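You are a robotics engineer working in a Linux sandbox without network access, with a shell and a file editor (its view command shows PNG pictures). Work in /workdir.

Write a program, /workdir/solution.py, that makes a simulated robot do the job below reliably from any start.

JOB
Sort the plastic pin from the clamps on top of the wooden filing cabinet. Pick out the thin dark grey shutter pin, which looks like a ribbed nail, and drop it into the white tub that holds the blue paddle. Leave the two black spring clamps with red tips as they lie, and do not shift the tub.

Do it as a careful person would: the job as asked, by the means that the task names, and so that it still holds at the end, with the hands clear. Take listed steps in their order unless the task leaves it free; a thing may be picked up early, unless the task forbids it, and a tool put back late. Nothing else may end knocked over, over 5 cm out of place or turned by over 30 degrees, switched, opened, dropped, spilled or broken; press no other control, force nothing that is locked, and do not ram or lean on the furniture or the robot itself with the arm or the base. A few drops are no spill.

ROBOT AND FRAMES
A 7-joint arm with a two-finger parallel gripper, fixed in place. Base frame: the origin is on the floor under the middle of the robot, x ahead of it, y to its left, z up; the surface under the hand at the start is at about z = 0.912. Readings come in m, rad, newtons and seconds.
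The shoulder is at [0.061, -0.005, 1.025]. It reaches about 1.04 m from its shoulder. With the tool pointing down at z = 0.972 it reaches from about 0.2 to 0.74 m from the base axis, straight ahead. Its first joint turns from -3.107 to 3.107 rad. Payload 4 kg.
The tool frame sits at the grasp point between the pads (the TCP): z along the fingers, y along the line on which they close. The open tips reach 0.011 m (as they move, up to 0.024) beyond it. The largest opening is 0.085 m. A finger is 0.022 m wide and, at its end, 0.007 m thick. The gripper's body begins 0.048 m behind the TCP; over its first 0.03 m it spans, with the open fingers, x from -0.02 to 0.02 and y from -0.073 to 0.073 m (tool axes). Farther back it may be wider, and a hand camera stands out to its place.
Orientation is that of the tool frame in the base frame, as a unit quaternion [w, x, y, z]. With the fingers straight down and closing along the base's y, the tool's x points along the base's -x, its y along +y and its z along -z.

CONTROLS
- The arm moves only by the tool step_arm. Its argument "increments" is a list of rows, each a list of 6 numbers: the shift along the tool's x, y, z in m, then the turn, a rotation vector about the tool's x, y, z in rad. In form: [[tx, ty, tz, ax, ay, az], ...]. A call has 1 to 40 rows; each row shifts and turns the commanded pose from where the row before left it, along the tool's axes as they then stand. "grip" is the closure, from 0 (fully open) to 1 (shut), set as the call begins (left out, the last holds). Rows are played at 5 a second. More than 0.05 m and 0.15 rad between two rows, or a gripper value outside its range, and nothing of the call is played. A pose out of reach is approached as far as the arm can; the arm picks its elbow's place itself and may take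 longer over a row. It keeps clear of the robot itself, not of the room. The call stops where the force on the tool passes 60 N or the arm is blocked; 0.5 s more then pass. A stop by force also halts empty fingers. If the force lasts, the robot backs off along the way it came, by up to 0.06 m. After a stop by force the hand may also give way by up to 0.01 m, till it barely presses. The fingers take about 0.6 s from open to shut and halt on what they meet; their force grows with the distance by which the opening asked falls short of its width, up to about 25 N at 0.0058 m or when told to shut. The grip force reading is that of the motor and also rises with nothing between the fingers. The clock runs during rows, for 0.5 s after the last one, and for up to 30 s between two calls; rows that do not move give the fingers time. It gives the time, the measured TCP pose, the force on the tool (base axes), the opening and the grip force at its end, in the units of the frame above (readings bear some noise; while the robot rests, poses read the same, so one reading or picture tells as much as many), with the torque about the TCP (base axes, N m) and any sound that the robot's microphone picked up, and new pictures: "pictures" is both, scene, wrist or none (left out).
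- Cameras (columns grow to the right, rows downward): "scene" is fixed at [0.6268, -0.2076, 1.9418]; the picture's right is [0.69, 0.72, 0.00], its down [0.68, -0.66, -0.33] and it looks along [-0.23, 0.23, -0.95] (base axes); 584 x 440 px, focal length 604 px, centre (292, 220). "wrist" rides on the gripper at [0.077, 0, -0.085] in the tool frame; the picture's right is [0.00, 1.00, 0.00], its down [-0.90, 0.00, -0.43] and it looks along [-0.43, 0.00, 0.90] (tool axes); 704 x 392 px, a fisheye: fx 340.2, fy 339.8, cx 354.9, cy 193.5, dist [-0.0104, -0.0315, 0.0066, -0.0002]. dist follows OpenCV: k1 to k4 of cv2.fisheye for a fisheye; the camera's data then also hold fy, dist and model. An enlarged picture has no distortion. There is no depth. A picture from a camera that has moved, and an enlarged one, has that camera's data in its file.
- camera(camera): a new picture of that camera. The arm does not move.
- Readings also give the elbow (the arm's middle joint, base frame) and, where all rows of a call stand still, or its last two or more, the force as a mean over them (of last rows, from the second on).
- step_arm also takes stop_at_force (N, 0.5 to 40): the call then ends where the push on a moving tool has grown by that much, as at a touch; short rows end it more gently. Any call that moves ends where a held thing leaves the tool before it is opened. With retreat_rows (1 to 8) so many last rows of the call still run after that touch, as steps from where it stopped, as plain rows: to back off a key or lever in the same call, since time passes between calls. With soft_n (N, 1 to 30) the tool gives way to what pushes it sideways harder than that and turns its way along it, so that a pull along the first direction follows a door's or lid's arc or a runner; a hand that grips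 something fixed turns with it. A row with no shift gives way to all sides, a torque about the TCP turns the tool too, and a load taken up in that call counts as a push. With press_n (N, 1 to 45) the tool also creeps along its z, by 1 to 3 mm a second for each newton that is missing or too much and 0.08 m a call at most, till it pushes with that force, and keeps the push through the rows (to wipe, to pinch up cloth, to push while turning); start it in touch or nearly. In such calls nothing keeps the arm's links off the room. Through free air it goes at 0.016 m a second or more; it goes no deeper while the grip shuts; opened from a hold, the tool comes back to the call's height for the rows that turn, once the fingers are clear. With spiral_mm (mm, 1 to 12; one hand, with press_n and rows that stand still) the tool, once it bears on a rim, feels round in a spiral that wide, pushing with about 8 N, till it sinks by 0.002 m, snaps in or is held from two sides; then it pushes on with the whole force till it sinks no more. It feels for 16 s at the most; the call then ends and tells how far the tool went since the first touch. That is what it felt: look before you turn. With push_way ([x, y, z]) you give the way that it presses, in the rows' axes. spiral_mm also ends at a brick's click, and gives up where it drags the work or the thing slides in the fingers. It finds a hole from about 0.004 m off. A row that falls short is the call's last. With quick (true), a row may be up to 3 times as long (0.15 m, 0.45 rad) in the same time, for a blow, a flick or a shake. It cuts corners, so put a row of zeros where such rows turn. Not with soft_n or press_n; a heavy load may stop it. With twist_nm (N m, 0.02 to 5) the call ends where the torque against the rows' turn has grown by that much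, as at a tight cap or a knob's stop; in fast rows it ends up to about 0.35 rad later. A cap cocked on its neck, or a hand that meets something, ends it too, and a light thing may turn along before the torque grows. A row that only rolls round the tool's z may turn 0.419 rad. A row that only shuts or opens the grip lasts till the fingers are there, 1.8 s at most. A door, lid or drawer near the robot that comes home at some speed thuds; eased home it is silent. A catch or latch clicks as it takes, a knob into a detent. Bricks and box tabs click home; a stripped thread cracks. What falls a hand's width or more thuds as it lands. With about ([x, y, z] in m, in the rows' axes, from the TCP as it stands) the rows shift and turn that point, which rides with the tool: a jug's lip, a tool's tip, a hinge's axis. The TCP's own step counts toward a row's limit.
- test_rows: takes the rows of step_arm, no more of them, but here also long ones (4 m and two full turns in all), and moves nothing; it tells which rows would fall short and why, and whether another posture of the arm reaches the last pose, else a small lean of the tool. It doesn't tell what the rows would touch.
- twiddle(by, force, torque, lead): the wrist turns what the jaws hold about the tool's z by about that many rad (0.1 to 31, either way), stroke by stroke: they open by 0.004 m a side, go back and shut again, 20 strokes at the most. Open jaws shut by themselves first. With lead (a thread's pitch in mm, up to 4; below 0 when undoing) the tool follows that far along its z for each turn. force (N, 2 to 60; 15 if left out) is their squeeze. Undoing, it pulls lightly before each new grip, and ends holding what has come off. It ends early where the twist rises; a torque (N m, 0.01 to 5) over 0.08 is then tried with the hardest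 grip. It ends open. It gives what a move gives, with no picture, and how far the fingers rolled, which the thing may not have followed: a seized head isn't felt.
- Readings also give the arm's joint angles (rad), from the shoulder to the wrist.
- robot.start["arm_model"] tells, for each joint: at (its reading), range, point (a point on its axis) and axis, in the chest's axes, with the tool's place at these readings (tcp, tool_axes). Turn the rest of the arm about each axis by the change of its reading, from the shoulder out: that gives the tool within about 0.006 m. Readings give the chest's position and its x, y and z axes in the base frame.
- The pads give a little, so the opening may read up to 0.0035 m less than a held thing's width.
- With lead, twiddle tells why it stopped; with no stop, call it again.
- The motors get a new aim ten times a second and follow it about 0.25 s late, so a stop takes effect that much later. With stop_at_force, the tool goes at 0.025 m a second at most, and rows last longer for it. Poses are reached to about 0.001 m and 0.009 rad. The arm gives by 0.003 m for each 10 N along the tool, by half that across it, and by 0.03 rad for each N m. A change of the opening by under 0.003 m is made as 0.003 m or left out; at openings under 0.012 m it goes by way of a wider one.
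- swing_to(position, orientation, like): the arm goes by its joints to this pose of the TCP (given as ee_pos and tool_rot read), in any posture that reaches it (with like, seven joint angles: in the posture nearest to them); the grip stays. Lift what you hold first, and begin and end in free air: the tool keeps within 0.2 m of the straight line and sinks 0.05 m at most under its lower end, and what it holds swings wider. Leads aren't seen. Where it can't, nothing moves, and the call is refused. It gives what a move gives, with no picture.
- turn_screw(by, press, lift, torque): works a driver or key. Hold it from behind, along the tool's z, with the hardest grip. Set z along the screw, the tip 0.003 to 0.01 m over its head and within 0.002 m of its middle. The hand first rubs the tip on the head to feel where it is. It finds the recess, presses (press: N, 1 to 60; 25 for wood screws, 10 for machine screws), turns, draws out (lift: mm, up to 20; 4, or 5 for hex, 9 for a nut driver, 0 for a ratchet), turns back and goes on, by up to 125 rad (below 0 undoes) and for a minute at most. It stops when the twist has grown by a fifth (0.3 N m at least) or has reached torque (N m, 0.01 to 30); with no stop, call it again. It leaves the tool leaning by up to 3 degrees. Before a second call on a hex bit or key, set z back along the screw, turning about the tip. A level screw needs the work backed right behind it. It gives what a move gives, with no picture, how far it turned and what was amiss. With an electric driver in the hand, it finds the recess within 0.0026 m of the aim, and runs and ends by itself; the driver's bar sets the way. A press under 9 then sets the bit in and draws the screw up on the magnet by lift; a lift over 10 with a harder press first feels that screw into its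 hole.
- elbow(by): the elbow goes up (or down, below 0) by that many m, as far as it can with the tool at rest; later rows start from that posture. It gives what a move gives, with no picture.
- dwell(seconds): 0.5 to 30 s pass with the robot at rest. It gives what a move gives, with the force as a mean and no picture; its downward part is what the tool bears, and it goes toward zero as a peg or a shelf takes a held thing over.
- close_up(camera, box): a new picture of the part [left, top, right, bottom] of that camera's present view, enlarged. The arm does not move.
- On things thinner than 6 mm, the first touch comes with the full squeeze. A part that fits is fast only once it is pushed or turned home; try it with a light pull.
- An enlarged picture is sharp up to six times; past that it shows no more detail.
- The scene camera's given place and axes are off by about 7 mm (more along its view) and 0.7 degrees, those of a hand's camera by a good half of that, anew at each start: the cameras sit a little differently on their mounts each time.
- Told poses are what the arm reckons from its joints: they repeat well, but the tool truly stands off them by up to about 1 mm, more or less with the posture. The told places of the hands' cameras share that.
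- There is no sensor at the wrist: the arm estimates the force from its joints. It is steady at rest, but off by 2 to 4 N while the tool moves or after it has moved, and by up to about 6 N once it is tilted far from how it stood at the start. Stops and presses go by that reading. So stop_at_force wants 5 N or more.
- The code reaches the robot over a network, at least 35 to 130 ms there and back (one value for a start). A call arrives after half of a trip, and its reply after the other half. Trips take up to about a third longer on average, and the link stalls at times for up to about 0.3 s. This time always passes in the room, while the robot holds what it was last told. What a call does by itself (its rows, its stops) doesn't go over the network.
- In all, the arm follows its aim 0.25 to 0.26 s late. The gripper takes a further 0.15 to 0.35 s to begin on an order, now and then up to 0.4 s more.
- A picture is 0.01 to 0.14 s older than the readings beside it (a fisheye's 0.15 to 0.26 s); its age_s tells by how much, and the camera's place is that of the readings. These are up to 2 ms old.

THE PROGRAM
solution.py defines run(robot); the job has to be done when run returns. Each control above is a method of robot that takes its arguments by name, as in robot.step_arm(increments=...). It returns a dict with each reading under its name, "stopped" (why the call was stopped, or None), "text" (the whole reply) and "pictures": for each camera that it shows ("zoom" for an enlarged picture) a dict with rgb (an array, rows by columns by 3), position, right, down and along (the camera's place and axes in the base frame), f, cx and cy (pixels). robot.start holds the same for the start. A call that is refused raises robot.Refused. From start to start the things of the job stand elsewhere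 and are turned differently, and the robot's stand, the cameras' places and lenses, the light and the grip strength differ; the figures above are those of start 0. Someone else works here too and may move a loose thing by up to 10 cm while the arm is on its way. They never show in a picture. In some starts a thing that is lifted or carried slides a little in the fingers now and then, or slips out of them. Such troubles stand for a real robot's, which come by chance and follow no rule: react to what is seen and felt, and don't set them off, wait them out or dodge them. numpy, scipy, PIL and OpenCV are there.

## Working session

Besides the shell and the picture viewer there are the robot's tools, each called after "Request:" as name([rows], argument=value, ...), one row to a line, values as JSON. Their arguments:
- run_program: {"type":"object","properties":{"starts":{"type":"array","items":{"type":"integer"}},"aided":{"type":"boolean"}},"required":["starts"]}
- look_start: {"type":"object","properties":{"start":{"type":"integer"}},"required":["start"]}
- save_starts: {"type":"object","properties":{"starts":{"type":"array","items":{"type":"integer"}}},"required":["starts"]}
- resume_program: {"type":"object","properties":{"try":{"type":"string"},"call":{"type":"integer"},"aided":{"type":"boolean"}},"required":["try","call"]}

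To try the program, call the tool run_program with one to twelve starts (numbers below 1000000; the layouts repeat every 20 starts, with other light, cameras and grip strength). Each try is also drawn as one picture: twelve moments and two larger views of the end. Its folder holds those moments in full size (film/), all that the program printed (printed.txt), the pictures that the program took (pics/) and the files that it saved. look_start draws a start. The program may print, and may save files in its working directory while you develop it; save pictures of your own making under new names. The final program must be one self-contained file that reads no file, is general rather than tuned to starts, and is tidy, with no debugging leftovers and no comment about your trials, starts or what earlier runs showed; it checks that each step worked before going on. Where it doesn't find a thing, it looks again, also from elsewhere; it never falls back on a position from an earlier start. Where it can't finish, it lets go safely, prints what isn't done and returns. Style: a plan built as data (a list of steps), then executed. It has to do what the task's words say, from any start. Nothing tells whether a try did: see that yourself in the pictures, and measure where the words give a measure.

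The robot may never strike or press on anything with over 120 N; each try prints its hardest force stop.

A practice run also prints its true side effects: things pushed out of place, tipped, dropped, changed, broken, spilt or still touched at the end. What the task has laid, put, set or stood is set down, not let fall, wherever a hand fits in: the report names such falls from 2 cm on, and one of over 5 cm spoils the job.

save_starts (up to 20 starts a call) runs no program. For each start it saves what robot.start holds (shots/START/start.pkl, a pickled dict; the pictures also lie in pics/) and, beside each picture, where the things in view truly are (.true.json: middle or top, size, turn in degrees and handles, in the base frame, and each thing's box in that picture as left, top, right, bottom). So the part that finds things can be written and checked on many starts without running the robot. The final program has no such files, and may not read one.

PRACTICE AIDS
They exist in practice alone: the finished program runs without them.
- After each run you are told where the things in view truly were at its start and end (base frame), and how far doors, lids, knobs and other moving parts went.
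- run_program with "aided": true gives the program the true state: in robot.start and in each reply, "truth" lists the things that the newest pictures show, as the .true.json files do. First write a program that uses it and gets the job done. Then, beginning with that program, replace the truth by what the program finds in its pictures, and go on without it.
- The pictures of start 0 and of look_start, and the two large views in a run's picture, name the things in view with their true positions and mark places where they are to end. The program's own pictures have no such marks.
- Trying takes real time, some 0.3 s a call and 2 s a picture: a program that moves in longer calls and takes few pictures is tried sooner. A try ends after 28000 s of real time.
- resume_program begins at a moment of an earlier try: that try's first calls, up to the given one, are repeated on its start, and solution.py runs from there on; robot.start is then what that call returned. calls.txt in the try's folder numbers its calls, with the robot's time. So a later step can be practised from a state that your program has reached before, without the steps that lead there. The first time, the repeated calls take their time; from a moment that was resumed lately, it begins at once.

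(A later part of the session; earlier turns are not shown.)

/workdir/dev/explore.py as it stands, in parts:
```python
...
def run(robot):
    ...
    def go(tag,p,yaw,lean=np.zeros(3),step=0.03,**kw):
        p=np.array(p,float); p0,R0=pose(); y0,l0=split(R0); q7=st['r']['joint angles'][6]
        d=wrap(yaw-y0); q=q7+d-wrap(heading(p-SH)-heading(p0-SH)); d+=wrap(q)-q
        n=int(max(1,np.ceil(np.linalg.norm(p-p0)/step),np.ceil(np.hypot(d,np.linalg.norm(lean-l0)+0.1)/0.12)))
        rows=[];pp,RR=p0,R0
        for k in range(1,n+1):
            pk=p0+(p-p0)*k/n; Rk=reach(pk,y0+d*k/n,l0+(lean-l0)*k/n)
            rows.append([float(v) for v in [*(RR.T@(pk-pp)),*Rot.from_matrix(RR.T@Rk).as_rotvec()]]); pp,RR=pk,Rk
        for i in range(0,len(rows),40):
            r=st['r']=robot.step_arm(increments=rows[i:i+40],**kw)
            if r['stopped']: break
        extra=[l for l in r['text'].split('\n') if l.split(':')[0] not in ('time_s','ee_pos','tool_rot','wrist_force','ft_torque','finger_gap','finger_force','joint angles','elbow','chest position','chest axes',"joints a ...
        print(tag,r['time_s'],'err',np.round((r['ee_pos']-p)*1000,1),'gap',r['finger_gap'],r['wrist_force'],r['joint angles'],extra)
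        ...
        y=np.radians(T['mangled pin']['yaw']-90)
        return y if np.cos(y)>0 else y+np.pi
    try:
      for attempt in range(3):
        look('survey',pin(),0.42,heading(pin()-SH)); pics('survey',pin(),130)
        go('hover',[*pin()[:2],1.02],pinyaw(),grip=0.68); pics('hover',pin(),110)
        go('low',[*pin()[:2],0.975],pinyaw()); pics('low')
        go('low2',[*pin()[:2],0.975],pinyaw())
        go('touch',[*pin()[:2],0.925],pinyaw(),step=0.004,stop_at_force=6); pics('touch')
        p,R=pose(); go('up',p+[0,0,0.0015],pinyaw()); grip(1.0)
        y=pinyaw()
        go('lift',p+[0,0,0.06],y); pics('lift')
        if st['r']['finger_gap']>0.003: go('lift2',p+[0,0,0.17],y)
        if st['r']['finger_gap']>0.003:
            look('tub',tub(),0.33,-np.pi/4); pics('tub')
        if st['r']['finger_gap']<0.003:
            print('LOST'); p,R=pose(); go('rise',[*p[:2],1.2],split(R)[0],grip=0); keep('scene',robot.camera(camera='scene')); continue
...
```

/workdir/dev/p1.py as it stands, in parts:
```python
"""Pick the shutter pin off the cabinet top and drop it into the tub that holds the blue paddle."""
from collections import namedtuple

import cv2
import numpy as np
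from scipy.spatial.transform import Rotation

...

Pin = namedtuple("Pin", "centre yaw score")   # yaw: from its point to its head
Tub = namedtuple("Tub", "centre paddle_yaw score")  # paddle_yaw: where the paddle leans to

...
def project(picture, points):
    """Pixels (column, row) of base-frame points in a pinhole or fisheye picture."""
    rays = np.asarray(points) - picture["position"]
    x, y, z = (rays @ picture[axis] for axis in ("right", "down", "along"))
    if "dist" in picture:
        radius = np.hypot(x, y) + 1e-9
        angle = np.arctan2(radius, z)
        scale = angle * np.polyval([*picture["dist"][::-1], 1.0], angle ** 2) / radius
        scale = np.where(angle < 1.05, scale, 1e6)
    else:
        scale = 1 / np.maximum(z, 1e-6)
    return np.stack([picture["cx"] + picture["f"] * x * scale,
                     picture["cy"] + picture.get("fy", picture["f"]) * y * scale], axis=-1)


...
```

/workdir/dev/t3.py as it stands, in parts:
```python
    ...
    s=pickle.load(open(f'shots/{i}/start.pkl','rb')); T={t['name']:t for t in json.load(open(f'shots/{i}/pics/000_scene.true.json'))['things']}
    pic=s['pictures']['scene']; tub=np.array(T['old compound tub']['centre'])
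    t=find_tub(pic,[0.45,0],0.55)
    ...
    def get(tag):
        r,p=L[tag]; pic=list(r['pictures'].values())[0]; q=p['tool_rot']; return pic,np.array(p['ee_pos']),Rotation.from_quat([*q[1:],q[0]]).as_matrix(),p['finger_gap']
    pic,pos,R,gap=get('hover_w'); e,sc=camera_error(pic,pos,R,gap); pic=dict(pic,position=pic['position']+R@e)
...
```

View /tmp/a.png

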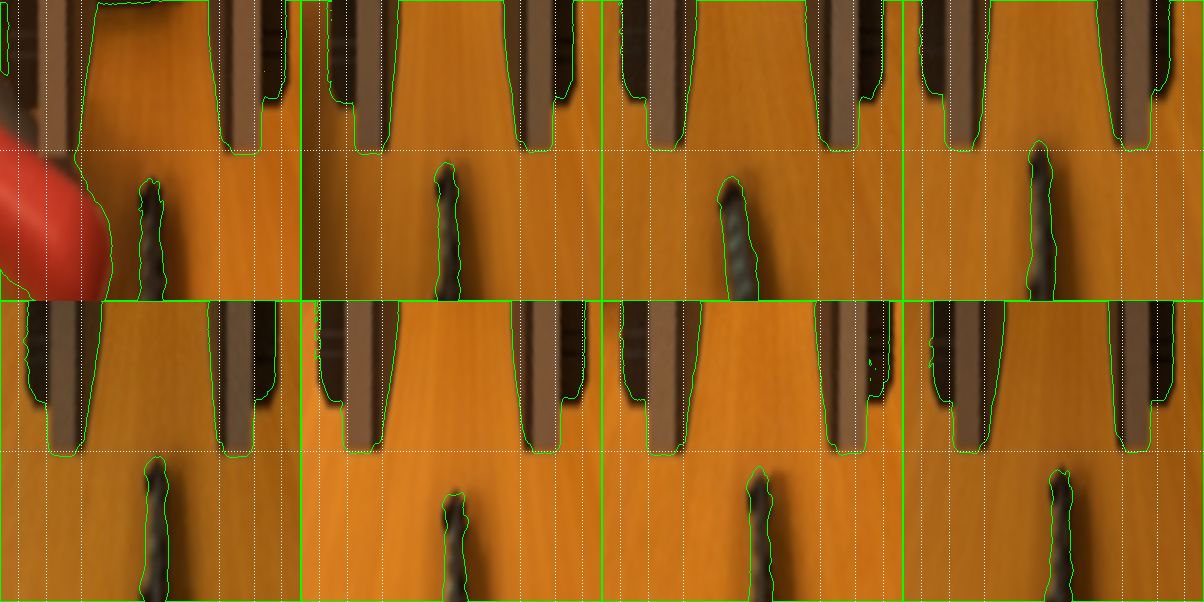

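```bash
cd /workdir; cat > solution.py <<'EOF'
"""Pick the shutter pin off the cabinet top and drop it into the tub that holds the blue paddle.

PLAN, at the end of the file, lists the steps. Each checks its own result and raises Setback
if it is not as it should be; the plan then goes back to the step named for that case.
Lengths are in m, angles in rad, places in the base frame unless said otherwise.
"""
from collections import namedtuple
from itertools import product

import cv2
import numpy as np
from scipy.spatial.transform import Rotation

# The things.
TOP_Z = 0.912                  # the cabinet top as given; the fingertips feel for the real one
PIN_LENGTH = 0.076
PIN_RADIUS = 0.0045            # over the ribs
HEAD_RADIUS = 0.009
PIN_Z = TOP_Z + 0.006          # its axis as it lies
CLAMP_TOP_Z = TOP_Z + 0.03
RIM_Z = TOP_Z + 0.125
RIM_RADIUS = 0.065
FOOT_RADIUS = 0.054

# The hand, in tool axes.
FULL_GAP = 0.085
TIP = 0.0235                   # how far the nearly shut fingers reach beyond the TCP
FINGER_HALF_WIDTH = 0.011
TIP_THICKNESS = 0.007          # over a finger's last 0.01 m
FINGER_THICKNESS = 0.013
SHAFT_GAPS = (0.003, 0.012)    # openings that mean the pin's shaft is held

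# The way of working.
TRAVEL_Z = TOP_Z + 0.28        # the TCP passes over everything on the top at this height
CARRY_Z = RIM_Z + 0.06
SURVEY_HEIGHT = 0.42           # of the hand camera over the top
TUB_VIEW_HEIGHT = 0.33
WORK_AREA = (np.array([0.45, 0.0, PIN_Z]), 0.6)  # middle and half size of the square in reach
TOUCH_FORCE = 7.0
MAX_SETBACKS = 12

UP = np.array([0.0, 0.0, 1.0])
NO_LEAN = np.zeros(3)

Pin = namedtuple("Pin", "centre yaw score")        # yaw runs from its point to its head
Tub = namedtuple("Tub", "centre paddle_yaw")       # the paddle's top leans toward paddle_yaw
Grasp = namedtuple("Grasp", "along turn pitch gap")  # relative to the pin
Pose = namedtuple("Pose", "position yaw lean")     # lean: rotation vector off straight down
Step = namedtuple("Step", "name action back_to")


class Setback(Exception):
    """A step did not come out as it should."""


# ---------------------------------------------------------------- geometry

def wrap(angle):
    return (angle + np.pi) % (2 * np.pi) - np.pi


def heading(vector):
    return np.arctan2(vector[1], vector[0])


def level(yaw):
    """The level unit vector with that heading."""
    return np.array([np.cos(yaw), np.sin(yaw), 0.0])


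def at_height(point, z):
    return np.array([point[0], point[1], z])


def apart(points, point):
    """Level distance."""
    return np.linalg.norm((np.asarray(points) - point)[..., :2], axis=-1)


def lean_toward(yaw, angle):
    """The lean that swings the fingers from straight down toward that heading."""
    return angle * np.cross(level(yaw), UP)


def tool_axes(yaw, lean):
    """The tool's axes as columns: pointing down with its x along yaw, then leaned."""
    upright = np.column_stack([level(yaw), np.cross(-UP, level(yaw)), -UP])
    return Rotation.from_rotvec(lean).as_matrix() @ upright


def project(picture, points):
    """Pixels (column, row) of points in a pinhole or fisheye picture."""
    rays = np.asarray(points) - picture["position"]
    x, y, z = (rays @ picture[axis] for axis in ("right", "down", "along"))
    if "dist" in picture:
        radius = np.hypot(x, y) + 1e-9
        angle = np.arctan2(radius, z)
        scale = angle * np.polyval([*picture["dist"][::-1], 1.0], angle ** 2) / radius
        scale = np.where(angle < 1.05, scale, 1e6)  # beyond the lens's image circle
    else:
        scale = 1 / np.maximum(z, 1e-6)
    return np.stack([picture["cx"] + picture["f"] * x * scale,
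                     picture["cy"] + picture.get("fy", picture["f"]) * y * scale], axis=-1)


# ---------------------------------------------------------------- seeing

class PlaneView:
    """A picture redrawn to scale on a square of a plane (a level one unless axes are given)."""

    def __init__(self, picture, centre, half_size, pitch=0.001, axes=np.eye(3)[:2]):
        self.centre, self.pitch, self.axes = np.asarray(centre, float), pitch, axes
        self.eye = np.asarray(picture["position"])
        self.middle = int(round(half_size / pitch))
        rows, columns = np.indices((2 * self.middle + 1,) * 2)
        self.points = self.point(np.stack([columns, rows], axis=-1))
        pixels = project(picture, self.points).astype(np.float32)
        height, width = picture["rgb"].shape[:2]
        self.seen = ((pixels >= 0) & (pixels <= (width - 1, height - 1))).all(axis=-1)
        smooth = cv2.GaussianBlur(picture["rgb"].astype(np.float32), (0, 0), 0.7)
        self.rgb = cv2.remap(smooth, np.clip(pixels, -9, 9999), None, cv2.INTER_LINEAR)
        red, green, blue = np.moveaxis(self.rgb, -1, 0)
        yellowness = (green - blue) / (green + blue + 15)  # shadows hardly change it
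        self.wood = yellowness > 0.42
        self.red = (red > 2.4 * green + 10) & (red > 50) & (yellowness < 0.36)
        self.blue = (blue > 1.15 * red + 4) & (blue > green)

    def point(self, cells):
        return self.centre + ((np.asarray(cells) - self.middle) * self.pitch) @ self.axes

    def read(self, layer, points):
        """The values of a layer of this view at those points."""
        cells = (np.asarray(points) - self.centre) @ self.axes.T / self.pitch + self.middle
        cells = np.clip(np.rint(cells).astype(int), 0, 2 * self.middle)
        return layer[cells[..., 1], cells[..., 0]]

    def morph(self, layer, operation, radius):
        size = 2 * int(round(radius / self.pitch)) + 1
        disc = cv2.getStructuringElement(cv2.MORPH_ELLIPSE, (size, size))
        if layer.dtype == bool:
            return cv2.morphologyEx(layer.astype(np.uint8), operation, disc) > 0
        return cv2.morphologyEx(layer, operation, disc)

    def distance_to(self, mask):
        cells = cv2.distanceTransform((~mask).astype(np.uint8), cv2.DIST_L2, 5)
        return np.minimum(cells, 1 / self.pitch) * self.pitch

    def outline(self):
        """The mask of the wooden top with all that covers it."""
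        patches = self.morph(self.wood, cv2.MORPH_OPEN, 0.006).astype(np.uint8)
        count, labels, stats, _ = cv2.connectedComponentsWithStats(patches)
        hull = np.zeros_like(patches)
        if count > 1:
            largest = (labels == 1 + np.argmax(stats[1:, cv2.CC_STAT_AREA])).astype(np.uint8)
            cv2.fillConvexPoly(hull, cv2.convexHull(cv2.findNonZero(largest)), 1)
        return hull > 0


def best_bar(view, rate, allowed):
    """The pin-sized bar that rates highest. rate is given mean(layer, part of the bar)."""
    reach = int((PIN_LENGTH / 2 + 0.012) / view.pitch)
    y, x = np.mgrid[-reach:reach + 1, -reach:reach + 1] * view.pitch
    best = Pin(view.centre, 0.0, 0.0)
    for yaw in np.radians(np.arange(0, 180, 5)):
        along, across = x * np.cos(yaw) + y * np.sin(yaw), y * np.cos(yaw) - x * np.sin(yaw)
        to_end = PIN_LENGTH / 2 - abs(along)
        parts = {"core": (to_end > 0.002) & (abs(across) < 0.0016),
                 "left": (to_end > 0.011) & (abs(across - PIN_RADIUS - 0.002) < 0.0016),
                 "right": (to_end > 0.011) & (abs(across + PIN_RADIUS + 0.002) < 0.0016),
                 "ends": (abs(to_end + 0.005) < 0.004) & (abs(across) < PIN_RADIUS)}

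        def mean(layer, part):
            kernel = (parts[part] / parts[part].sum()).astype(np.float32)
            return cv2.filter2D(layer.astype(np.float32), -1, kernel, borderType=cv2.BORDER_CONSTANT)

        score = rate(mean) * allowed
        cell = np.unravel_index(np.argmax(score), score.shape)
        if score[cell] > best.score:
            best = Pin(view.point(cell[::-1]), yaw, float(score[cell]))
    return best


def find_pin(view, coarse=False):
    """The pin lying on the wood: a thin grey bar without red. None if there is no such thing.

    In a coarse picture its colour runs into the wood's, so its darkness counts as well.
    """
    solid, bare = ~view.wood, view.wood
    if coarse:
        green = view.rgb[..., 1]
        shade = green / (view.morph(green, cv2.MORPH_CLOSE, 0.012) + 1)
        solid, bare = solid | (shade < 0.62), bare & (shade > 0.5)
    solid = solid & view.seen & ~view.red & ~view.blue

    def rate(mean):
        flanks = mean(bare, "left") * mean(bare, "right")
        return mean(solid, "core") ** 2 * flanks * (0.7 + 0.3 * mean(bare, "ends"))

    pin = best_bar(view, rate, view.outline() & (view.distance_to(view.red) > 0.005))
    if pin.score < 0.35:
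        return None
    centre, yaw, points = pin.centre, pin.yaw, view.points[solid]
    for _ in range(2):
        along, across = ((points - centre) @ level(yaw + turn) for turn in (0, np.pi / 2))
        shaft = (abs(along) < 0.027) & (abs(across) < PIN_RADIUS + 0.001)
        slope, offset = np.polyfit(along[shaft], across[shaft], 1)
        centre, yaw = centre + offset * level(yaw + np.pi / 2), yaw + np.arctan(slope)
    ends = (abs(abs(along) - PIN_LENGTH / 2 + 0.004) < 0.006) & (abs(across) < HEAD_RADIUS)
    return Pin(centre, yaw if along[ends].sum() > 0 else yaw + np.pi, pin.score)


def find_tub(picture, around, half_size, pitch=0.002):
    """The round rim that has the blue paddle in it, or None."""
    view = PlaneView(picture, at_height(around, RIM_Z), half_size, pitch)
    blue = view.morph(view.blue, cv2.MORPH_OPEN, 0.004)
    if not blue.any():
        return None
    white = cv2.GaussianBlur(np.log(view.rgb.min(axis=-1) + 30), (0, 0), 0.001 / pitch)
    slope = np.stack([*np.gradient(white, pitch)[::-1], 0 * white], axis=-1) * view.seen[..., None]
    slope /= np.maximum(np.linalg.norm(slope, axis=-1, keepdims=True), 20)  # clear edges count alike
    spokes = np.array([level(yaw) for yaw in np.linspace(0, 2 * np.pi, 72, endpoint=False)])
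    centres = view.points[view.distance_to(blue) < 0.7 * RIM_RADIUS]

    def rim_share(radius):
        edges = view.read(slope, centres[:, None] + radius * spokes)
        return ((edges * spokes).sum(axis=-1) ** 8).mean(axis=1)

    scores = np.max([rim_share(RIM_RADIUS + step) for step in (-0.002, 0, 0.002)], axis=0)
    if scores.max() < 0.56:
        return None
    near_best = apart(centres, centres[np.argmax(scores)]) < 0.01
    centre = centres[near_best & (scores > 0.9 * scores.max())].mean(axis=0)
    paddle = view.points[blue & (apart(view.points, centre) < 2.5 * RIM_RADIUS)]
    return Tub(centre, heading(apart(paddle, centre) ** 2 @ (paddle - centre)))


def pin_shows_in_tub(picture, tub):
    """Whether a dark bar lies on the tub's floor."""
    view = PlaneView(picture, at_height(tub.centre, TOP_Z + 0.018), RIM_RADIUS + 0.02)
    shade = np.log(view.rgb.max(axis=-1) + 5)
    dark = np.minimum(view.morph(shade, cv2.MORPH_BLACKHAT, 0.007), 0.5)
    bar = best_bar(view, lambda mean: mean(dark, "core") - np.maximum(mean(dark, "left"), mean(dark, "right")),
                   apart(view.points, tub.centre) < FOOT_RADIUS - 0.012)
    return bar.score > 0.18


def camera_error(picture, position, axes, gap):
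    """How far the hand camera sits off across its view, in tool axes, judged by where the
    fingertips show against the wood. None if they do not stand out."""
    tips = position + axes @ (FINGER_HALF_WIDTH, 0, TIP)
    view = PlaneView(picture, tips, gap / 2 + 0.034, 0.0004, axes.T[1:])
    yellow = view.rgb[..., 1] - view.rgb[..., 2]
    wood = (view.wood & (yellow > 0.4 * np.percentile(yellow, 75))).astype(np.float32)
    reach = int((gap / 2 + 0.018) / view.pitch)
    ahead, across = np.mgrid[-reach:reach + 1, -reach:reach + 1] * view.pitch
    inner_face = 0.085 * gap * np.clip(-ahead / 0.012, 0, 1)  # the part of it that the camera sees

    def fingers(half_gap, margin):
        out = abs(across) - half_gap
        thickness = np.where(ahead < margin - 0.01, FINGER_THICKNESS, TIP_THICKNESS)
        return (-0.016 < ahead) & (ahead < margin) & (-inner_face - margin < out) & (out < thickness + margin)

    def fit(half_gap):
        inside = fingers(half_gap, 0) & ~fingers(half_gap, -0.002)
        outside = fingers(half_gap, 0.002) & ~fingers(half_gap, 0)
        return cv2.matchTemplate(wood, (outside / outside.sum() - inside / inside.sum()).astype(np.float32),
                                 cv2.TM_CCORR)

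    score = np.max([fit(gap / 2 + step) for step in np.linspace(-0.002, 0.002, 9)], axis=0)
    if score.max() < 0.5:
        return None
    row, column = np.unravel_index(np.argmax(score), score.shape)
    shown_at = view.point((column + reach, row + reach))
    ray = (shown_at - view.eye) / np.linalg.norm(shown_at - view.eye)
    error = tips - shown_at
    return axes.T @ (error - (error @ ray) * ray)


def lookouts(view):
    """Places spread over the top to look down from, well inside its edges."""
    inside = view.distance_to(~view.outline()) > 0.12
    reach = apart(view.points, np.zeros(3))
    points = view.points[inside & view.wood & (0.35 < reach) & (reach < 0.8)]
    places = []
    while len(points):
        places.append(points[np.argmin(apart(points, points.mean(axis=0)))])
        points = points[apart(points, places[-1]) > 0.18]
    return places


# ---------------------------------------------------------------- room for the hand

def hand_points(gap):
    """Points that fill the hand, its camera and the space between its fingers (tool axes)."""
    side = gap / 2
    slices = [  # distance behind the tips, x from, x to, half span in y
        (0.000, -0.011, 0.011, side + TIP_THICKNESS),
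        (0.010, -0.011, 0.011, side + FINGER_THICKNESS),
        (0.025, -0.011, 0.011, side + FINGER_THICKNESS),
        (0.038, -0.018, 0.018, side + 0.018),
        (0.047, -0.020, 0.020, side + 0.036),
        (0.070, -0.020, 0.020, 0.064),
        (0.095, -0.038, 0.038, 0.068),
        (0.095, 0.040, 0.100, 0.030),
        (0.125, -0.045, 0.045, 0.060),
        (0.140, 0.040, 0.110, 0.035),
        (0.200, -0.050, 0.080, 0.050)]
    return np.array([(x, y, TIP - behind) for behind, back, front, half in slices
                     for x in np.linspace(back, front, 7) for y in np.linspace(-half, half, 15)])


class Surroundings:
    """What stands round the pin, from a view straight down on it."""

    def __init__(self, view, pin, tub):
        self.view, self.tub = view, tub
        along, across = ((view.points - pin.centre) @ level(pin.yaw + turn) for turn in (0, np.pi / 2))
        radius = np.where(along > PIN_LENGTH / 2 - 0.012, HEAD_RADIUS + 0.003, PIN_RADIUS + 0.002)
        own = (abs(along) < PIN_LENGTH / 2 + 0.005) & (abs(across) < radius)
        things = view.morph(~view.wood & view.seen & view.outline() & ~own, cv2.MORPH_OPEN, 0.001)
        for z, size in np.linspace((TOP_Z, FOOT_RADIUS), (RIM_Z, RIM_RADIUS), 12):
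            crossing = view.eye + (view.points - view.eye) * (view.eye[2] - z) / (view.eye[2] - PIN_Z)
            things &= apart(crossing, tub.centre) > size + 0.004  # the tub is known by its shape
        clamps = things & (view.distance_to(view.red) < 0.075)
        self.to_low = view.distance_to(things)
        self.to_tall = view.distance_to(view.morph(things & ~clamps, cv2.MORPH_OPEN, 0.006))

    def clearance(self, points):
        """The least level distance from these points to anything that reaches up to them."""
        low, under_rim = points[:, 2] < CLAMP_TOP_Z, points[:, 2] < RIM_Z + 0.005
        return min(self.view.read(self.to_low, points[low]).min(),
                   self.view.read(self.to_tall, points).min() - 0.005,
                   apart(points[under_rim], self.tub.centre).min() - RIM_RADIUS - 0.004)


# ---------------------------------------------------------------- the arm

class Arm:
    """Straight moves, the gripper and the cameras."""

    def __init__(self, robot):
        self.robot, self.reading = robot, robot.start
        model = robot.start["arm_model"]
        shoulder, elbow, wrist = (np.array(model["point"][joint]) for joint in (1, 3, 5))
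        self.shoulder = shoulder + robot.start["chest position"]
        self.reach = np.linalg.norm(elbow - shoulder) + np.linalg.norm(wrist - elbow) - 0.02
        self.hand_length = np.linalg.norm(wrist - model["tcp"])
        camera = robot.start["pictures"]["wrist"]
        self.camera_place = self.axes.T @ (camera["position"] - self.position)
        self.camera_tilt = np.arccos(camera["along"] @ self.axes[:, 2])
        self.camera_error = np.zeros(3)

    @property
    def position(self):
        return np.array(self.reading["ee_pos"])

    @property
    def axes(self):
        w, x, y, z = self.reading["tool_rot"]
        return Rotation.from_quat([x, y, z, w]).as_matrix()

    @property
    def pose(self):
        x, _, z = self.axes.T
        lean = lean_toward(heading(z), np.arctan2(np.hypot(z[0], z[1]), -z[2]))
        return Pose(self.position, heading(Rotation.from_rotvec(-lean).apply(x)), lean)

    @property
    def gap(self):
        return self.reading["finger_gap"]

    def bearing(self, point):
        return heading(point - self.shoulder)

    def reachable_lean(self, pose):
        """The pose's lean, with just as much more outward as it takes to reach it."""
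        for extra in np.arange(0, 0.9, 0.01):
            lean = pose.lean + lean_toward(self.bearing(pose.position), extra)
            wrist = pose.position - self.hand_length * tool_axes(pose.yaw, lean)[:, 2]
            if np.linalg.norm(wrist - self.shoulder) < self.reach:
                break
        return lean

    def rows_to(self, goal, pace):
        """Rows along the straight line, turning the way round that the last joint allows."""
        start = self.pose
        turn = wrap(goal.yaw - start.yaw)
        last_joint = (self.reading["joint angles"][-1] + turn
                      - wrap(self.bearing(goal.position) - self.bearing(start.position)))
        turn += wrap(last_joint) - last_joint
        shift, tilt = goal.position - start.position, self.reachable_lean(goal) - start.lean
        count = int(np.ceil(max(np.linalg.norm(shift) / pace, np.hypot(turn, np.linalg.norm(tilt)) / 0.11, 1)))
        while True:
            rows, position, axes = [], start.position, self.axes
            for share in np.arange(1, count + 1) / count:
                pose = Pose(start.position + share * shift, start.yaw + share * turn,
                            start.lean + share * (goal.lean - start.lean))
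                next_axes = tool_axes(pose.yaw, self.reachable_lean(pose))
                rows.append([*axes.T @ (pose.position - position),
                             *Rotation.from_matrix(axes.T @ next_axes).as_rotvec()])
                position, axes = pose.position, next_axes
            if np.linalg.norm(np.array(rows)[:, 3:], axis=1).max() < 0.145 or count > 200:
                return np.array(rows).tolist()
            count += count // 2 + 1

    def play(self, goal, pace, **options):
        """Move toward the goal; tell why the move was stopped, if it was."""
        rows = self.rows_to(goal, pace)
        for first in range(0, len(rows), 40):
            self.reading = self.robot.step_arm(increments=rows[first:first + 40], **options)
            if self.reading["stopped"]:
                return self.reading["stopped"]
        return None

    def move(self, goal, pace=0.03, gap=None, guarded=False):
        """Go to the goal through free air. A guarded move is slow and ends at a light touch."""
        options = {} if gap is None else {"grip": 1 - gap / FULL_GAP}
        if guarded:
            options["stop_at_force"] = TOUCH_FORCE
        stopped = self.play(goal, pace, **options)
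        if stopped:
            raise Setback(f"the arm was {stopped}")
        if np.linalg.norm(self.position - goal.position) > 0.008:
            raise Setback("the arm fell short of its goal")

    def shift(self, step, **options):
        pose = self.pose
        self.move(pose._replace(position=pose.position + step), **options)

    def rise_to(self, z, **options):
        if self.position[2] < z - 0.005:
            self.shift((z - self.position[2]) * UP, **options)

    def grip(self, gap):
        self.reading = self.robot.step_arm(increments=[[0.0] * 6], grip=1 - gap / FULL_GAP)

    def look_down_on(self, point, height, yaw, **options):
        """Put the hand camera straight over the point."""
        lean = lean_toward(yaw, self.camera_tilt)
        position = at_height(point, TOP_Z + height) - tool_axes(yaw, lean) @ self.camera_place
        self.move(Pose(position, yaw, lean), **options)

    def corrected(self, picture):
        return dict(picture, position=picture["position"] + self.axes @ self.camera_error)

    def scene_picture(self):
        return self.robot.camera(camera="scene")["pictures"]["scene"]

    def hand_picture(self):
        return self.corrected(self.robot.camera(camera="wrist")["pictures"]["wrist"])

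    def enlarged(self, picture, point, half):
        """A new, enlarged picture of a square round the point in the hand camera's picture."""
        height, width = picture["rgb"].shape[:2]
        column, row = np.clip(project(picture, point), half, (width - half, height - half)).astype(int).tolist()
        reply = self.robot.close_up(camera="wrist", box=[column - half, row - half, column + half, row + half])
        return self.corrected(reply["pictures"]["zoom"])


# ---------------------------------------------------------------- the job

class Job:
    """The steps, and what they have learnt so far."""

    def __init__(self, robot):
        self.arm = Arm(robot)
        self.lookouts = []
        self.tub = self.pin = self.surroundings = self.grasp = None
        self.last_trace = None   # where the pin was last seen or held
        self.pick_pose = None    # set while the pin is in the fingers
        self.done = False

    # Helpers

    def survey(self, place):
        """Look straight down on a place from high up, with the open fingers out of the way."""
        arm = self.arm
        arm.rise_to(TRAVEL_Z)
        arm.look_down_on(place, SURVEY_HEIGHT, arm.bearing(place), gap=FULL_GAP)
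        return arm.hand_picture()

    def places_for_pin(self):
        if self.last_trace is not None:
            yield self.last_trace
        hint = find_pin(PlaneView(self.arm.scene_picture(), *WORK_AREA, 0.002), coarse=True)
        if hint:
            yield hint.centre
        yield from self.lookouts

    def grasp_pose(self, grasp, lift=0.0):
        """The pose with the fingertips that far over the top, either side of the pin."""
        yaw = self.pin.yaw + grasp.turn
        tips = at_height(self.pin.centre + grasp.along * level(self.pin.yaw), TOP_Z)
        lean = self.arm.reachable_lean(Pose(tips + (TIP + 0.04) * UP, yaw, lean_toward(yaw, grasp.pitch)))
        axes = tool_axes(yaw, lean)
        lowest_corner = abs(axes[2, :2]) @ (FINGER_HALF_WIDTH, grasp.gap / 2 + TIP_THICKNESS)
        return Pose(tips - TIP * axes[:, 2] + (lowest_corner + lift) * UP, yaw, lean)

    def follow_pin(self, picture):
        """Take the pin's place anew from a close picture; it must still lie about where it did."""
        view = PlaneView(picture, self.pin.centre, 0.08)
        pin = find_pin(view)
        if pin is None:
            raise Setback("the pin is no longer under the hand")
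        turned = wrap(2 * (pin.yaw - self.pin.yaw)) / 2
        self.last_trace = pin.centre
        if apart(pin.centre, self.pin.centre) > 0.02 or abs(turned) > 0.2:
            raise Setback("the pin lies elsewhere now")
        self.pin = pin._replace(yaw=self.pin.yaw + turned)
        return view

    def check_hold(self):
        self.last_trace = self.arm.position
        if self.arm.gap < SHAFT_GAPS[0]:
            self.pick_pose = None
            raise Setback("the pin has left the fingers")

    def drop_pose(self, z):
        """The pose that holds the pin across the paddle, over its lower half, the tips at z."""
        yaw = self.tub.paddle_yaw + np.pi / 2
        if np.cos(yaw - self.arm.bearing(self.tub.centre)) < 0:
            yaw += np.pi
        middle = at_height(self.tub.centre, z + TIP) - 0.01 * level(self.tub.paddle_yaw)
        off_middle = self.grasp.along * np.sign(np.cos(self.grasp.turn))
        return Pose(middle + off_middle * level(yaw), yaw, NO_LEAN)

    # Steps

    def locate_tub(self):
        picture = self.arm.scene_picture()
        self.lookouts = self.lookouts or lookouts(PlaneView(picture, *WORK_AREA, 0.004)) or [WORK_AREA[0]]
        self.tub = find_tub(picture, *WORK_AREA)
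        for place in self.lookouts:
            self.tub = self.tub or find_tub(self.survey(place), place, 0.35)
        if self.tub is None:
            raise Setback("no tub with a blue paddle is in sight")

    def locate_pin(self):
        for place in self.places_for_pin():
            picture = self.survey(place)
            pin = find_pin(PlaneView(picture, at_height(place, PIN_Z), 0.33, 0.0015))
            if pin is None:
                continue
            if apart(pin.centre, place) > 0.04:
                picture = self.survey(pin.centre)
            view = PlaneView(self.arm.enlarged(picture, pin.centre, 140), pin.centre, 0.16)
            self.pin = find_pin(view)
            if self.pin:
                self.last_trace = self.pin.centre
                self.tub = find_tub(picture, self.pin.centre, 0.35) or self.tub
                self.surroundings = Surroundings(view, self.pin, self.tub)
                return
        raise Setback("the pin is nowhere in sight on the top")

    def choose_grasp(self):
        """The plainest grasp that keeps the hand well off the clamps, the tub and all else."""
        best_merit, self.grasp = -np.inf, None
        for gap in (0.032, 0.026, 0.020, 0.016):
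            points = hand_points(gap)
            for along, flip, skew, pitch in product(np.arange(-0.028, 0.017, 0.004), (0, np.pi),
                                                    (0, -0.3, 0.3, -0.6, 0.6), (0, -0.25, 0.25, -0.5, 0.5)):
                play = gap / 2 - FINGER_HALF_WIDTH * np.tan(abs(skew)) - PIN_RADIUS / np.cos(skew)
                grasp = Grasp(along, flip + skew, pitch, gap)
                pose = self.grasp_pose(grasp)
                facing = abs(wrap(pose.yaw - self.arm.bearing(pose.position)))
                if play < 0.003 or facing > 2.8:
                    continue
                axes = tool_axes(pose.yaw, pose.lean)
                room = self.surroundings.clearance(pose.position + points @ axes.T)
                merit = (min(room, 0.008) + 0.5 * min(play, 0.009) - 0.1 * abs(along) - 0.008 * abs(skew)
                         - 0.01 * np.linalg.norm(pose.lean) - 0.02 * abs(axes[2, 1]) - 0.0005 * facing)
                if room > 0.0015 and merit > best_merit:
                    best_merit, self.grasp = merit, grasp
        if self.grasp is None:
            raise Setback("there is no room for the fingers beside the pin")

    def line_up(self):
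        arm, grasp = self.arm, self.grasp
        if apart(self.pin.centre, self.tub.centre) < RIM_RADIUS + 0.15:
            arm.move(self.grasp_pose(grasp, 0.2), gap=grasp.gap)
        arm.move(self.grasp_pose(grasp, 0.085), gap=grasp.gap)
        picture = arm.hand_picture()
        error = camera_error(picture, arm.position, arm.axes, arm.gap)
        if error is not None:
            arm.camera_error = arm.camera_error + error
            picture["position"] = picture["position"] + arm.axes @ error
        self.follow_pin(picture)
        arm.move(self.grasp_pose(grasp, 0.035), pace=0.015)
        self.follow_pin(arm.hand_picture())
        arm.move(self.grasp_pose(grasp, 0.031))

    def touch_down(self):
        arm = self.arm
        touched = arm.play(self.grasp_pose(self.grasp, -0.012), 0.004, stop_at_force=TOUCH_FORCE)
        if not touched:
            raise Setback("the fingertips did not meet the top")
        if arm.position[2] > self.grasp_pose(self.grasp, 0.005).position[2]:
            raise Setback("the fingertips met something above the top")
        arm.shift(0.0012 * UP)

    def pinch(self):
        arm = self.arm
        arm.grip(0.0)
        gap = arm.gap
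        if not SHAFT_GAPS[0] < gap < SHAFT_GAPS[1]:
            arm.grip(self.grasp.gap)
            raise Setback(f"the fingers shut to {gap * 1000:.1f} mm, which is not the pin's shaft")
        self.pick_pose = arm.pose

    def lift(self):
        self.arm.shift(0.04 * UP, pace=0.008)
        self.check_hold()
        self.arm.rise_to(CARRY_Z, pace=0.02)
        self.check_hold()

    def carry_to_tub(self):
        """Go over the tub and sight it afresh, until it is seen right under the camera."""
        arm = self.arm
        arm.rise_to(CARRY_Z)
        for _ in range(4):
            place = self.tub.centre
            arm.look_down_on(place, TUB_VIEW_HEIGHT, self.drop_pose(RIM_Z).yaw, pace=0.02)
            self.check_hold()
            tub = find_tub(arm.hand_picture(), place, 0.22, 0.001)
            if tub and apart(tub.centre, place) < 0.035:
                self.tub = tub
                return
            self.tub = tub or find_tub(arm.scene_picture(), *WORK_AREA) or self.tub
        raise Setback("the tub is not under the hand")

    def lower_into_tub(self):
        self.arm.move(self.drop_pose(RIM_Z + 0.025), pace=0.015)
        self.check_hold()
        self.arm.move(self.drop_pose(RIM_Z - 0.032), pace=0.005, guarded=True)

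    def let_go(self):
        self.arm.grip(0.024)
        if self.arm.gap < 0.02:
            raise Setback("the fingers did not open")
        self.pick_pose, self.last_trace = None, self.tub.centre

    def withdraw(self):
        self.arm.rise_to(CARRY_Z, pace=0.015)

    def confirm(self):
        """The pin shows in the tub and nowhere round it."""
        picture = self.survey(self.tub.centre)
        stray = find_pin(PlaneView(picture, at_height(self.tub.centre, PIN_Z), 0.33, 0.0015))
        if stray:
            self.last_trace = stray.centre
            raise Setback("the pin lies outside the tub")
        self.tub = find_tub(picture, self.tub.centre, 0.22) or self.tub
        self.done = pin_shows_in_tub(self.arm.enlarged(picture, at_height(self.tub.centre, TOP_Z), 66), self.tub)
        if not self.done:
            raise Setback("the pin does not show in the tub")

    def leave_safely(self):
        """Lay the pin back where it was taken, if it is still held, and take the hand away."""
        arm = self.arm
        if self.pick_pose and arm.gap > SHAFT_GAPS[0]:
            arm.rise_to(CARRY_Z)
            arm.move(self.pick_pose._replace(position=at_height(self.pick_pose.position, CARRY_Z)))
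            arm.play(self.pick_pose, 0.005, stop_at_force=TOUCH_FORCE)
            arm.grip(self.grasp.gap)
        arm.rise_to(TRAVEL_Z)


PLAN = [
    Step("locate the tub", Job.locate_tub, back_to="locate the tub"),
    Step("locate the pin", Job.locate_pin, back_to="confirm"),
    Step("choose a grasp", Job.choose_grasp, back_to="locate the pin"),
    Step("line up over the pin", Job.line_up, back_to="locate the pin"),
    Step("touch down", Job.touch_down, back_to="locate the pin"),
    Step("pinch the pin", Job.pinch, back_to="locate the pin"),
    Step("lift the pin", Job.lift, back_to="carry it to the tub"),
    Step("carry it to the tub", Job.carry_to_tub, back_to="carry it to the tub"),
    Step("lower it into the tub", Job.lower_into_tub, back_to="carry it to the tub"),
    Step("let go", Job.let_go, back_to="let go"),
    Step("withdraw", Job.withdraw, back_to="withdraw"),
    Step("confirm", Job.confirm, back_to="locate the pin"),
]


def run(robot):
    job = Job(robot)
    names = [step.name for step in PLAN]
    index = setbacks = 0
    while index < len(PLAN) and setbacks <= MAX_SETBACKS:
        step = PLAN[index]
        try:
            step.action(job)
            index += 1
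        except (Setback, robot.Refused) as trouble:
            print(f"{step.name}: {trouble}")
            setbacks += 1
            index = names.index(step.back_to)
            if step.back_to == "carry it to the tub" and job.arm.gap < SHAFT_GAPS[0]:
                job.pick_pose, job.last_trace = None, job.arm.position
                index = names.index("locate the pin")
    if job.done:
        print("Done: the pin is in the tub.")
        return
    print(f"Not done: the pin is not known to be in the tub; gave up at '{step.name}'.")
    try:
        job.leave_safely()
    except (Setback, robot.Refused) as trouble:
        print(f"The hand could not be taken clear: {trouble}")
EOF
cat > dev/mk.sh <<'EOF'
#!/bin/bash
# builds solution.py = dev/main.py + optional debugging tail
cd /workdir; cat dev/main.py "$@" > solution.py
EOF
chmod +x dev/mk.sh; cp solution.py dev/main.py
cat > dev/dbg.py <<'EOF'


# ---- development wrapper
import pickle as _pk, time as _tm
_run = run
_LOG = []
class _Spy:
    def __init__(s, r): s._r = r; s.start = r.start; s.Refused = r.Refused; s.last = r.start
    def __getattr__(s, n):
        f = getattr(s._r, n)
        def g(**k):
            o = f(**k)
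            if 'ee_pos' in o: s.last = o
            _LOG.append((_STEP[0], n, k, o, s.last)); return o
        return g
_STEP = ['']
def _wrapstep(st):
    def act(job):
        _STEP[0] = st.name; st.action(job)
        if st.name == 'choose a grasp': print('  grasp', np.round(job.grasp, 3), 'pin', np.round(job.pin.centre[:2], 3), round(np.degrees(job.pin.yaw)), 't', job.arm.reading['time_s'])
    return st._replace(action=act)
PLAN[:] = [_wrapstep(s) for s in PLAN]
def run(robot):
    spy = _Spy(robot)
    try:
        if '_prelude' in globals(): _prelude(spy); spy.start = dict(robot.start, **{k: v for k, v in spy.last.items() if k != 'pictures'}); spy.start['pictures'] = spy.camera(camera='wrist')['pictures']
        _run(spy)
    finally: _pk.dump([('start', 'start', {}, robot.start, robot.start)] + _LOG, open('log.pkl', 'wb'))
EOF
dev/mk.sh dev/dbg.py; python3 -c "import solution"
```

```text
(no output)
```

Request:
run_program(starts=[3,21,30,32,45,47])

```text
start 3: the program ran to its end; ended at 41 s after 25 calls; force stops 0; side effects: none; picture: runs/007_start3/film.png
truly, at the start (base frame, m): mangled pin middle [0.668, -0.009, 0.918], turned 135.0 degrees; old compound tub middle [0.453, -0.17, 0.975], turned -155.0 degrees; spring clamp middle [0.955, 0.019, 0.925], turned 117.0 degrees; spring clamp middle [0.56, 0.057, 0.925], turned -124.0 degrees; plastic paint paddle middle [0.431, -0.191, 1.002], turned 134.0 degrees; cordless drill middle [0.357, -0.257, 1.023], turned 140.0 degrees; cordless drill middle [0.31, -0.375, 1.023], turned 127.0 degrees
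truly, at the end (base frame, m): mangled pin middle [0.474, -0.146, 0.929], turned 44.0 degrees; old compound tub middle [0.453, -0.17, 0.975], turned -155.0 degrees; spring clamp middle [0.955, 0.019, 0.925], turned 117.0 degrees; spring clamp middle [0.56, 0.057, 0.925], turned -124.0 degrees; plastic paint paddle middle [0.431, -0.191, 1.002], turned 134.0 degrees; cordless drill middle [0.357, -0.257, 1.023], turned 140.0 degrees; cordless drill middle [0.31, -0.375, 1.023], turned 127.0 degrees; tape measure middle [0.672, -0.318, 0.945], turned 135.0 degrees
  grasp [0.    0.    0.    0.032] pin [ 0.664 -0.005] 45 t 8.4
Done: the pin is in the tub.

start 21: the program ran to its end; ended at 40 s after 25 calls; force stops 0; side effects: none; picture: runs/007_start21/film.png
truly, at the start (base frame, m): mangled pin middle [0.633, -0.045, 0.918], turned 135.0 degrees; old compound tub middle [0.417, -0.205, 0.975], turned -155.0 degrees; spring clamp middle [0.514, -0.064, 0.925], turned 151.0 degrees; spring clamp middle [0.721, -0.129, 0.924], turned 123.0 degrees
truly, at the end (base frame, m): mangled pin middle [0.438, -0.181, 0.93], turned -137.0 degrees; old compound tub middle [0.417, -0.205, 0.975], turned -155.0 degrees; spring clamp middle [0.514, -0.064, 0.925], turned 151.0 degrees; spring clamp middle [0.721, -0.129, 0.924], turned 123.0 degrees; plastic paint paddle middle [0.396, -0.226, 1.002], turned 134.0 degrees; cordless drill middle [0.322, -0.293, 1.023], turned 140.0 degrees; cordless drill middle [0.275, -0.41, 1.023], turned 127.0 degrees; tape measure middle [0.637, -0.353, 0.945], turned 135.0 degrees
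truly, parts that move: upper side filing cabinet drawer slides from 0 (shut) to 313 (open) mm: 0 at the start, 0 to 0 on the way, 0 at the end
  grasp [0.008 0.    0.    0.032] pin [ 0.635 -0.037] 44 t 8.4
Done: the pin is in the tub.

start 30: the program ran to its end; ended at 40 s after 25 calls; force stops 0; side effects: none; picture: runs/007_start30/film.png
truly, at the start (base frame, m): mangled pin middle [0.668, -0.08, 0.918], turned 135.0 degrees; old compound tub middle [0.453, -0.24, 0.975], turned -155.0 degrees; spring clamp middle [0.615, 0.0, 0.925], turned 8.0 degrees; spring clamp middle [0.589, -0.305, 0.924], turned -129.0 degrees; plastic paint paddle middle [0.431, -0.262, 1.002], turned 134.0 degrees; cordless drill middle [0.357, -0.328, 1.023], turned 140.0 degrees
truly, at the end (base frame, m): mangled pin middle [0.477, -0.22, 0.932], turned -163.0 degrees; old compound tub middle [0.453, -0.24, 0.975], turned -155.0 degrees; spring clamp middle [0.615, 0.0, 0.925], turned 8.0 degrees; spring clamp middle [0.589, -0.305, 0.924], turned -129.0 degrees; plastic paint paddle middle [0.431, -0.262, 1.001], turned 134.0 degrees; cordless drill middle [0.357, -0.328, 1.023], turned 140.0 degrees; cordless drill middle [0.31, -0.445, 1.023], turned 127.0 degrees; tape measure middle [0.672, -0.389, 0.945], turned 135.0 degrees
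  grasp [0.    0.    0.    0.026] pin [ 0.671 -0.075] 44 t 8.4
Done: the pin is in the tub.

start 32: the program ran to its end; ended at 40 s after 25 calls; force stops 0; side effects: none; picture: runs/007_start32/film.png
truly, at the start (base frame, m): mangled pin middle [0.636, -0.051, 0.918], turned 145.0 degrees; old compound tub middle [0.417, -0.205, 0.975], turned -155.0 degrees; spring clamp middle [0.743, 0.008, 0.925], turned -32.0 degrees; spring clamp middle [0.645, -0.213, 0.924], turned -29.0 degrees
truly, at the end (base frame, m): mangled pin middle [0.444, -0.187, 0.93], turned 31.0 degrees; old compound tub middle [0.417, -0.205, 0.975], turned -155.0 degrees; spring clamp middle [0.743, 0.008, 0.925], turned -32.0 degrees; spring clamp middle [0.645, -0.213, 0.924], turned -29.0 degrees; plastic paint paddle middle [0.395, -0.227, 1.002], turned 134.0 degrees; cordless drill middle [0.322, -0.293, 1.023], turned 140.0 degrees; cordless drill middle [0.275, -0.41, 1.023], turned 127.0 degrees; tape measure middle [0.637, -0.353, 0.945], turned 135.0 degrees
  grasp [0.    0.    0.    0.032] pin [ 0.633 -0.048] 40 t 8.7
Done: the pin is in the tub.

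start 45: the program ran to its end; ended at 40 s after 25 calls; force stops 0; side effects: none; picture: runs/007_start45/film.png
truly, at the start (base frame, m): mangled pin middle [0.704, -0.045, 0.918], turned 135.0 degrees; old compound tub middle [0.488, -0.205, 0.975], turned -155.0 degrees; spring clamp middle [0.852, 0.096, 0.925], turned -62.0 degrees; spring clamp middle [0.866, -0.155, 0.924], turned 77.0 degrees; cordless drill middle [0.346, -0.41, 1.023], turned 127.0 degrees; cordless drill middle [0.392, -0.293, 1.023], turned 140.0 degrees; plastic paint paddle middle [0.466, -0.227, 1.002], turned 134.0 degrees
truly, at the end (base frame, m): mangled pin middle [0.505, -0.178, 0.93], turned -113.0 degrees; old compound tub middle [0.488, -0.205, 0.975], turned -155.0 degrees; spring clamp middle [0.852, 0.096, 0.925], turned -62.0 degrees; spring clamp middle [0.866, -0.155, 0.924], turned 77.0 degrees; plastic paint paddle middle [0.466, -0.227, 1.001], turned 134.0 degrees; cordless drill middle [0.392, -0.293, 1.023], turned 140.0 degrees; cordless drill middle [0.346, -0.41, 1.023], turned 127.0 degrees; tape measure middle [0.707, -0.353, 0.945], turned 135.0 degrees
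  grasp [0.    0.    0.    0.032] pin [ 0.705 -0.041] 44 t 8.2
Done: the pin is in the tub.

start 47: the program ran to its end; ended at 41 s after 25 calls; force stops 0; side effects: none; picture: runs/007_start47/film.png
truly, at the start (base frame, m): mangled pin middle [0.597, -0.009, 0.918], turned 135.0 degrees; old compound tub middle [0.382, -0.17, 0.975], turned -155.0 degrees; spring clamp middle [0.861, 0.158, 0.925], turned 140.0 degrees; spring clamp middle [0.691, -0.145, 0.924], turned -81.0 degrees; plastic paint paddle middle [0.36, -0.191, 1.002], turned 134.0 degrees; cordless drill middle [0.286, -0.257, 1.023], turned 140.0 degrees
truly, at the end (base frame, m): mangled pin middle [0.391, -0.139, 0.931], turned 53.0 degrees; old compound tub middle [0.382, -0.17, 0.975], turned -155.0 degrees; spring clamp middle [0.861, 0.158, 0.925], turned 140.0 degrees; spring clamp middle [0.691, -0.145, 0.924], turned -81.0 degrees; plastic paint paddle middle [0.36, -0.191, 1.002], turned 135.0 degrees; cordless drill middle [0.286, -0.257, 1.023], turned 140.0 degrees; cordless drill middle [0.24, -0.375, 1.023], turned 127.0 degrees; tape measure middle [0.601, -0.318, 0.945], turned 135.0 degrees
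truly, parts that move: upper side filing cabinet drawer slides from 0 (shut) to 313 (open) mm: 0 at the start, 0 to 0 on the way, 0 at the end
  grasp [0.    0.    0.    0.032] pin [ 0.597 -0.009] 44 t 8.3
Done: the pin is in the tub.
```

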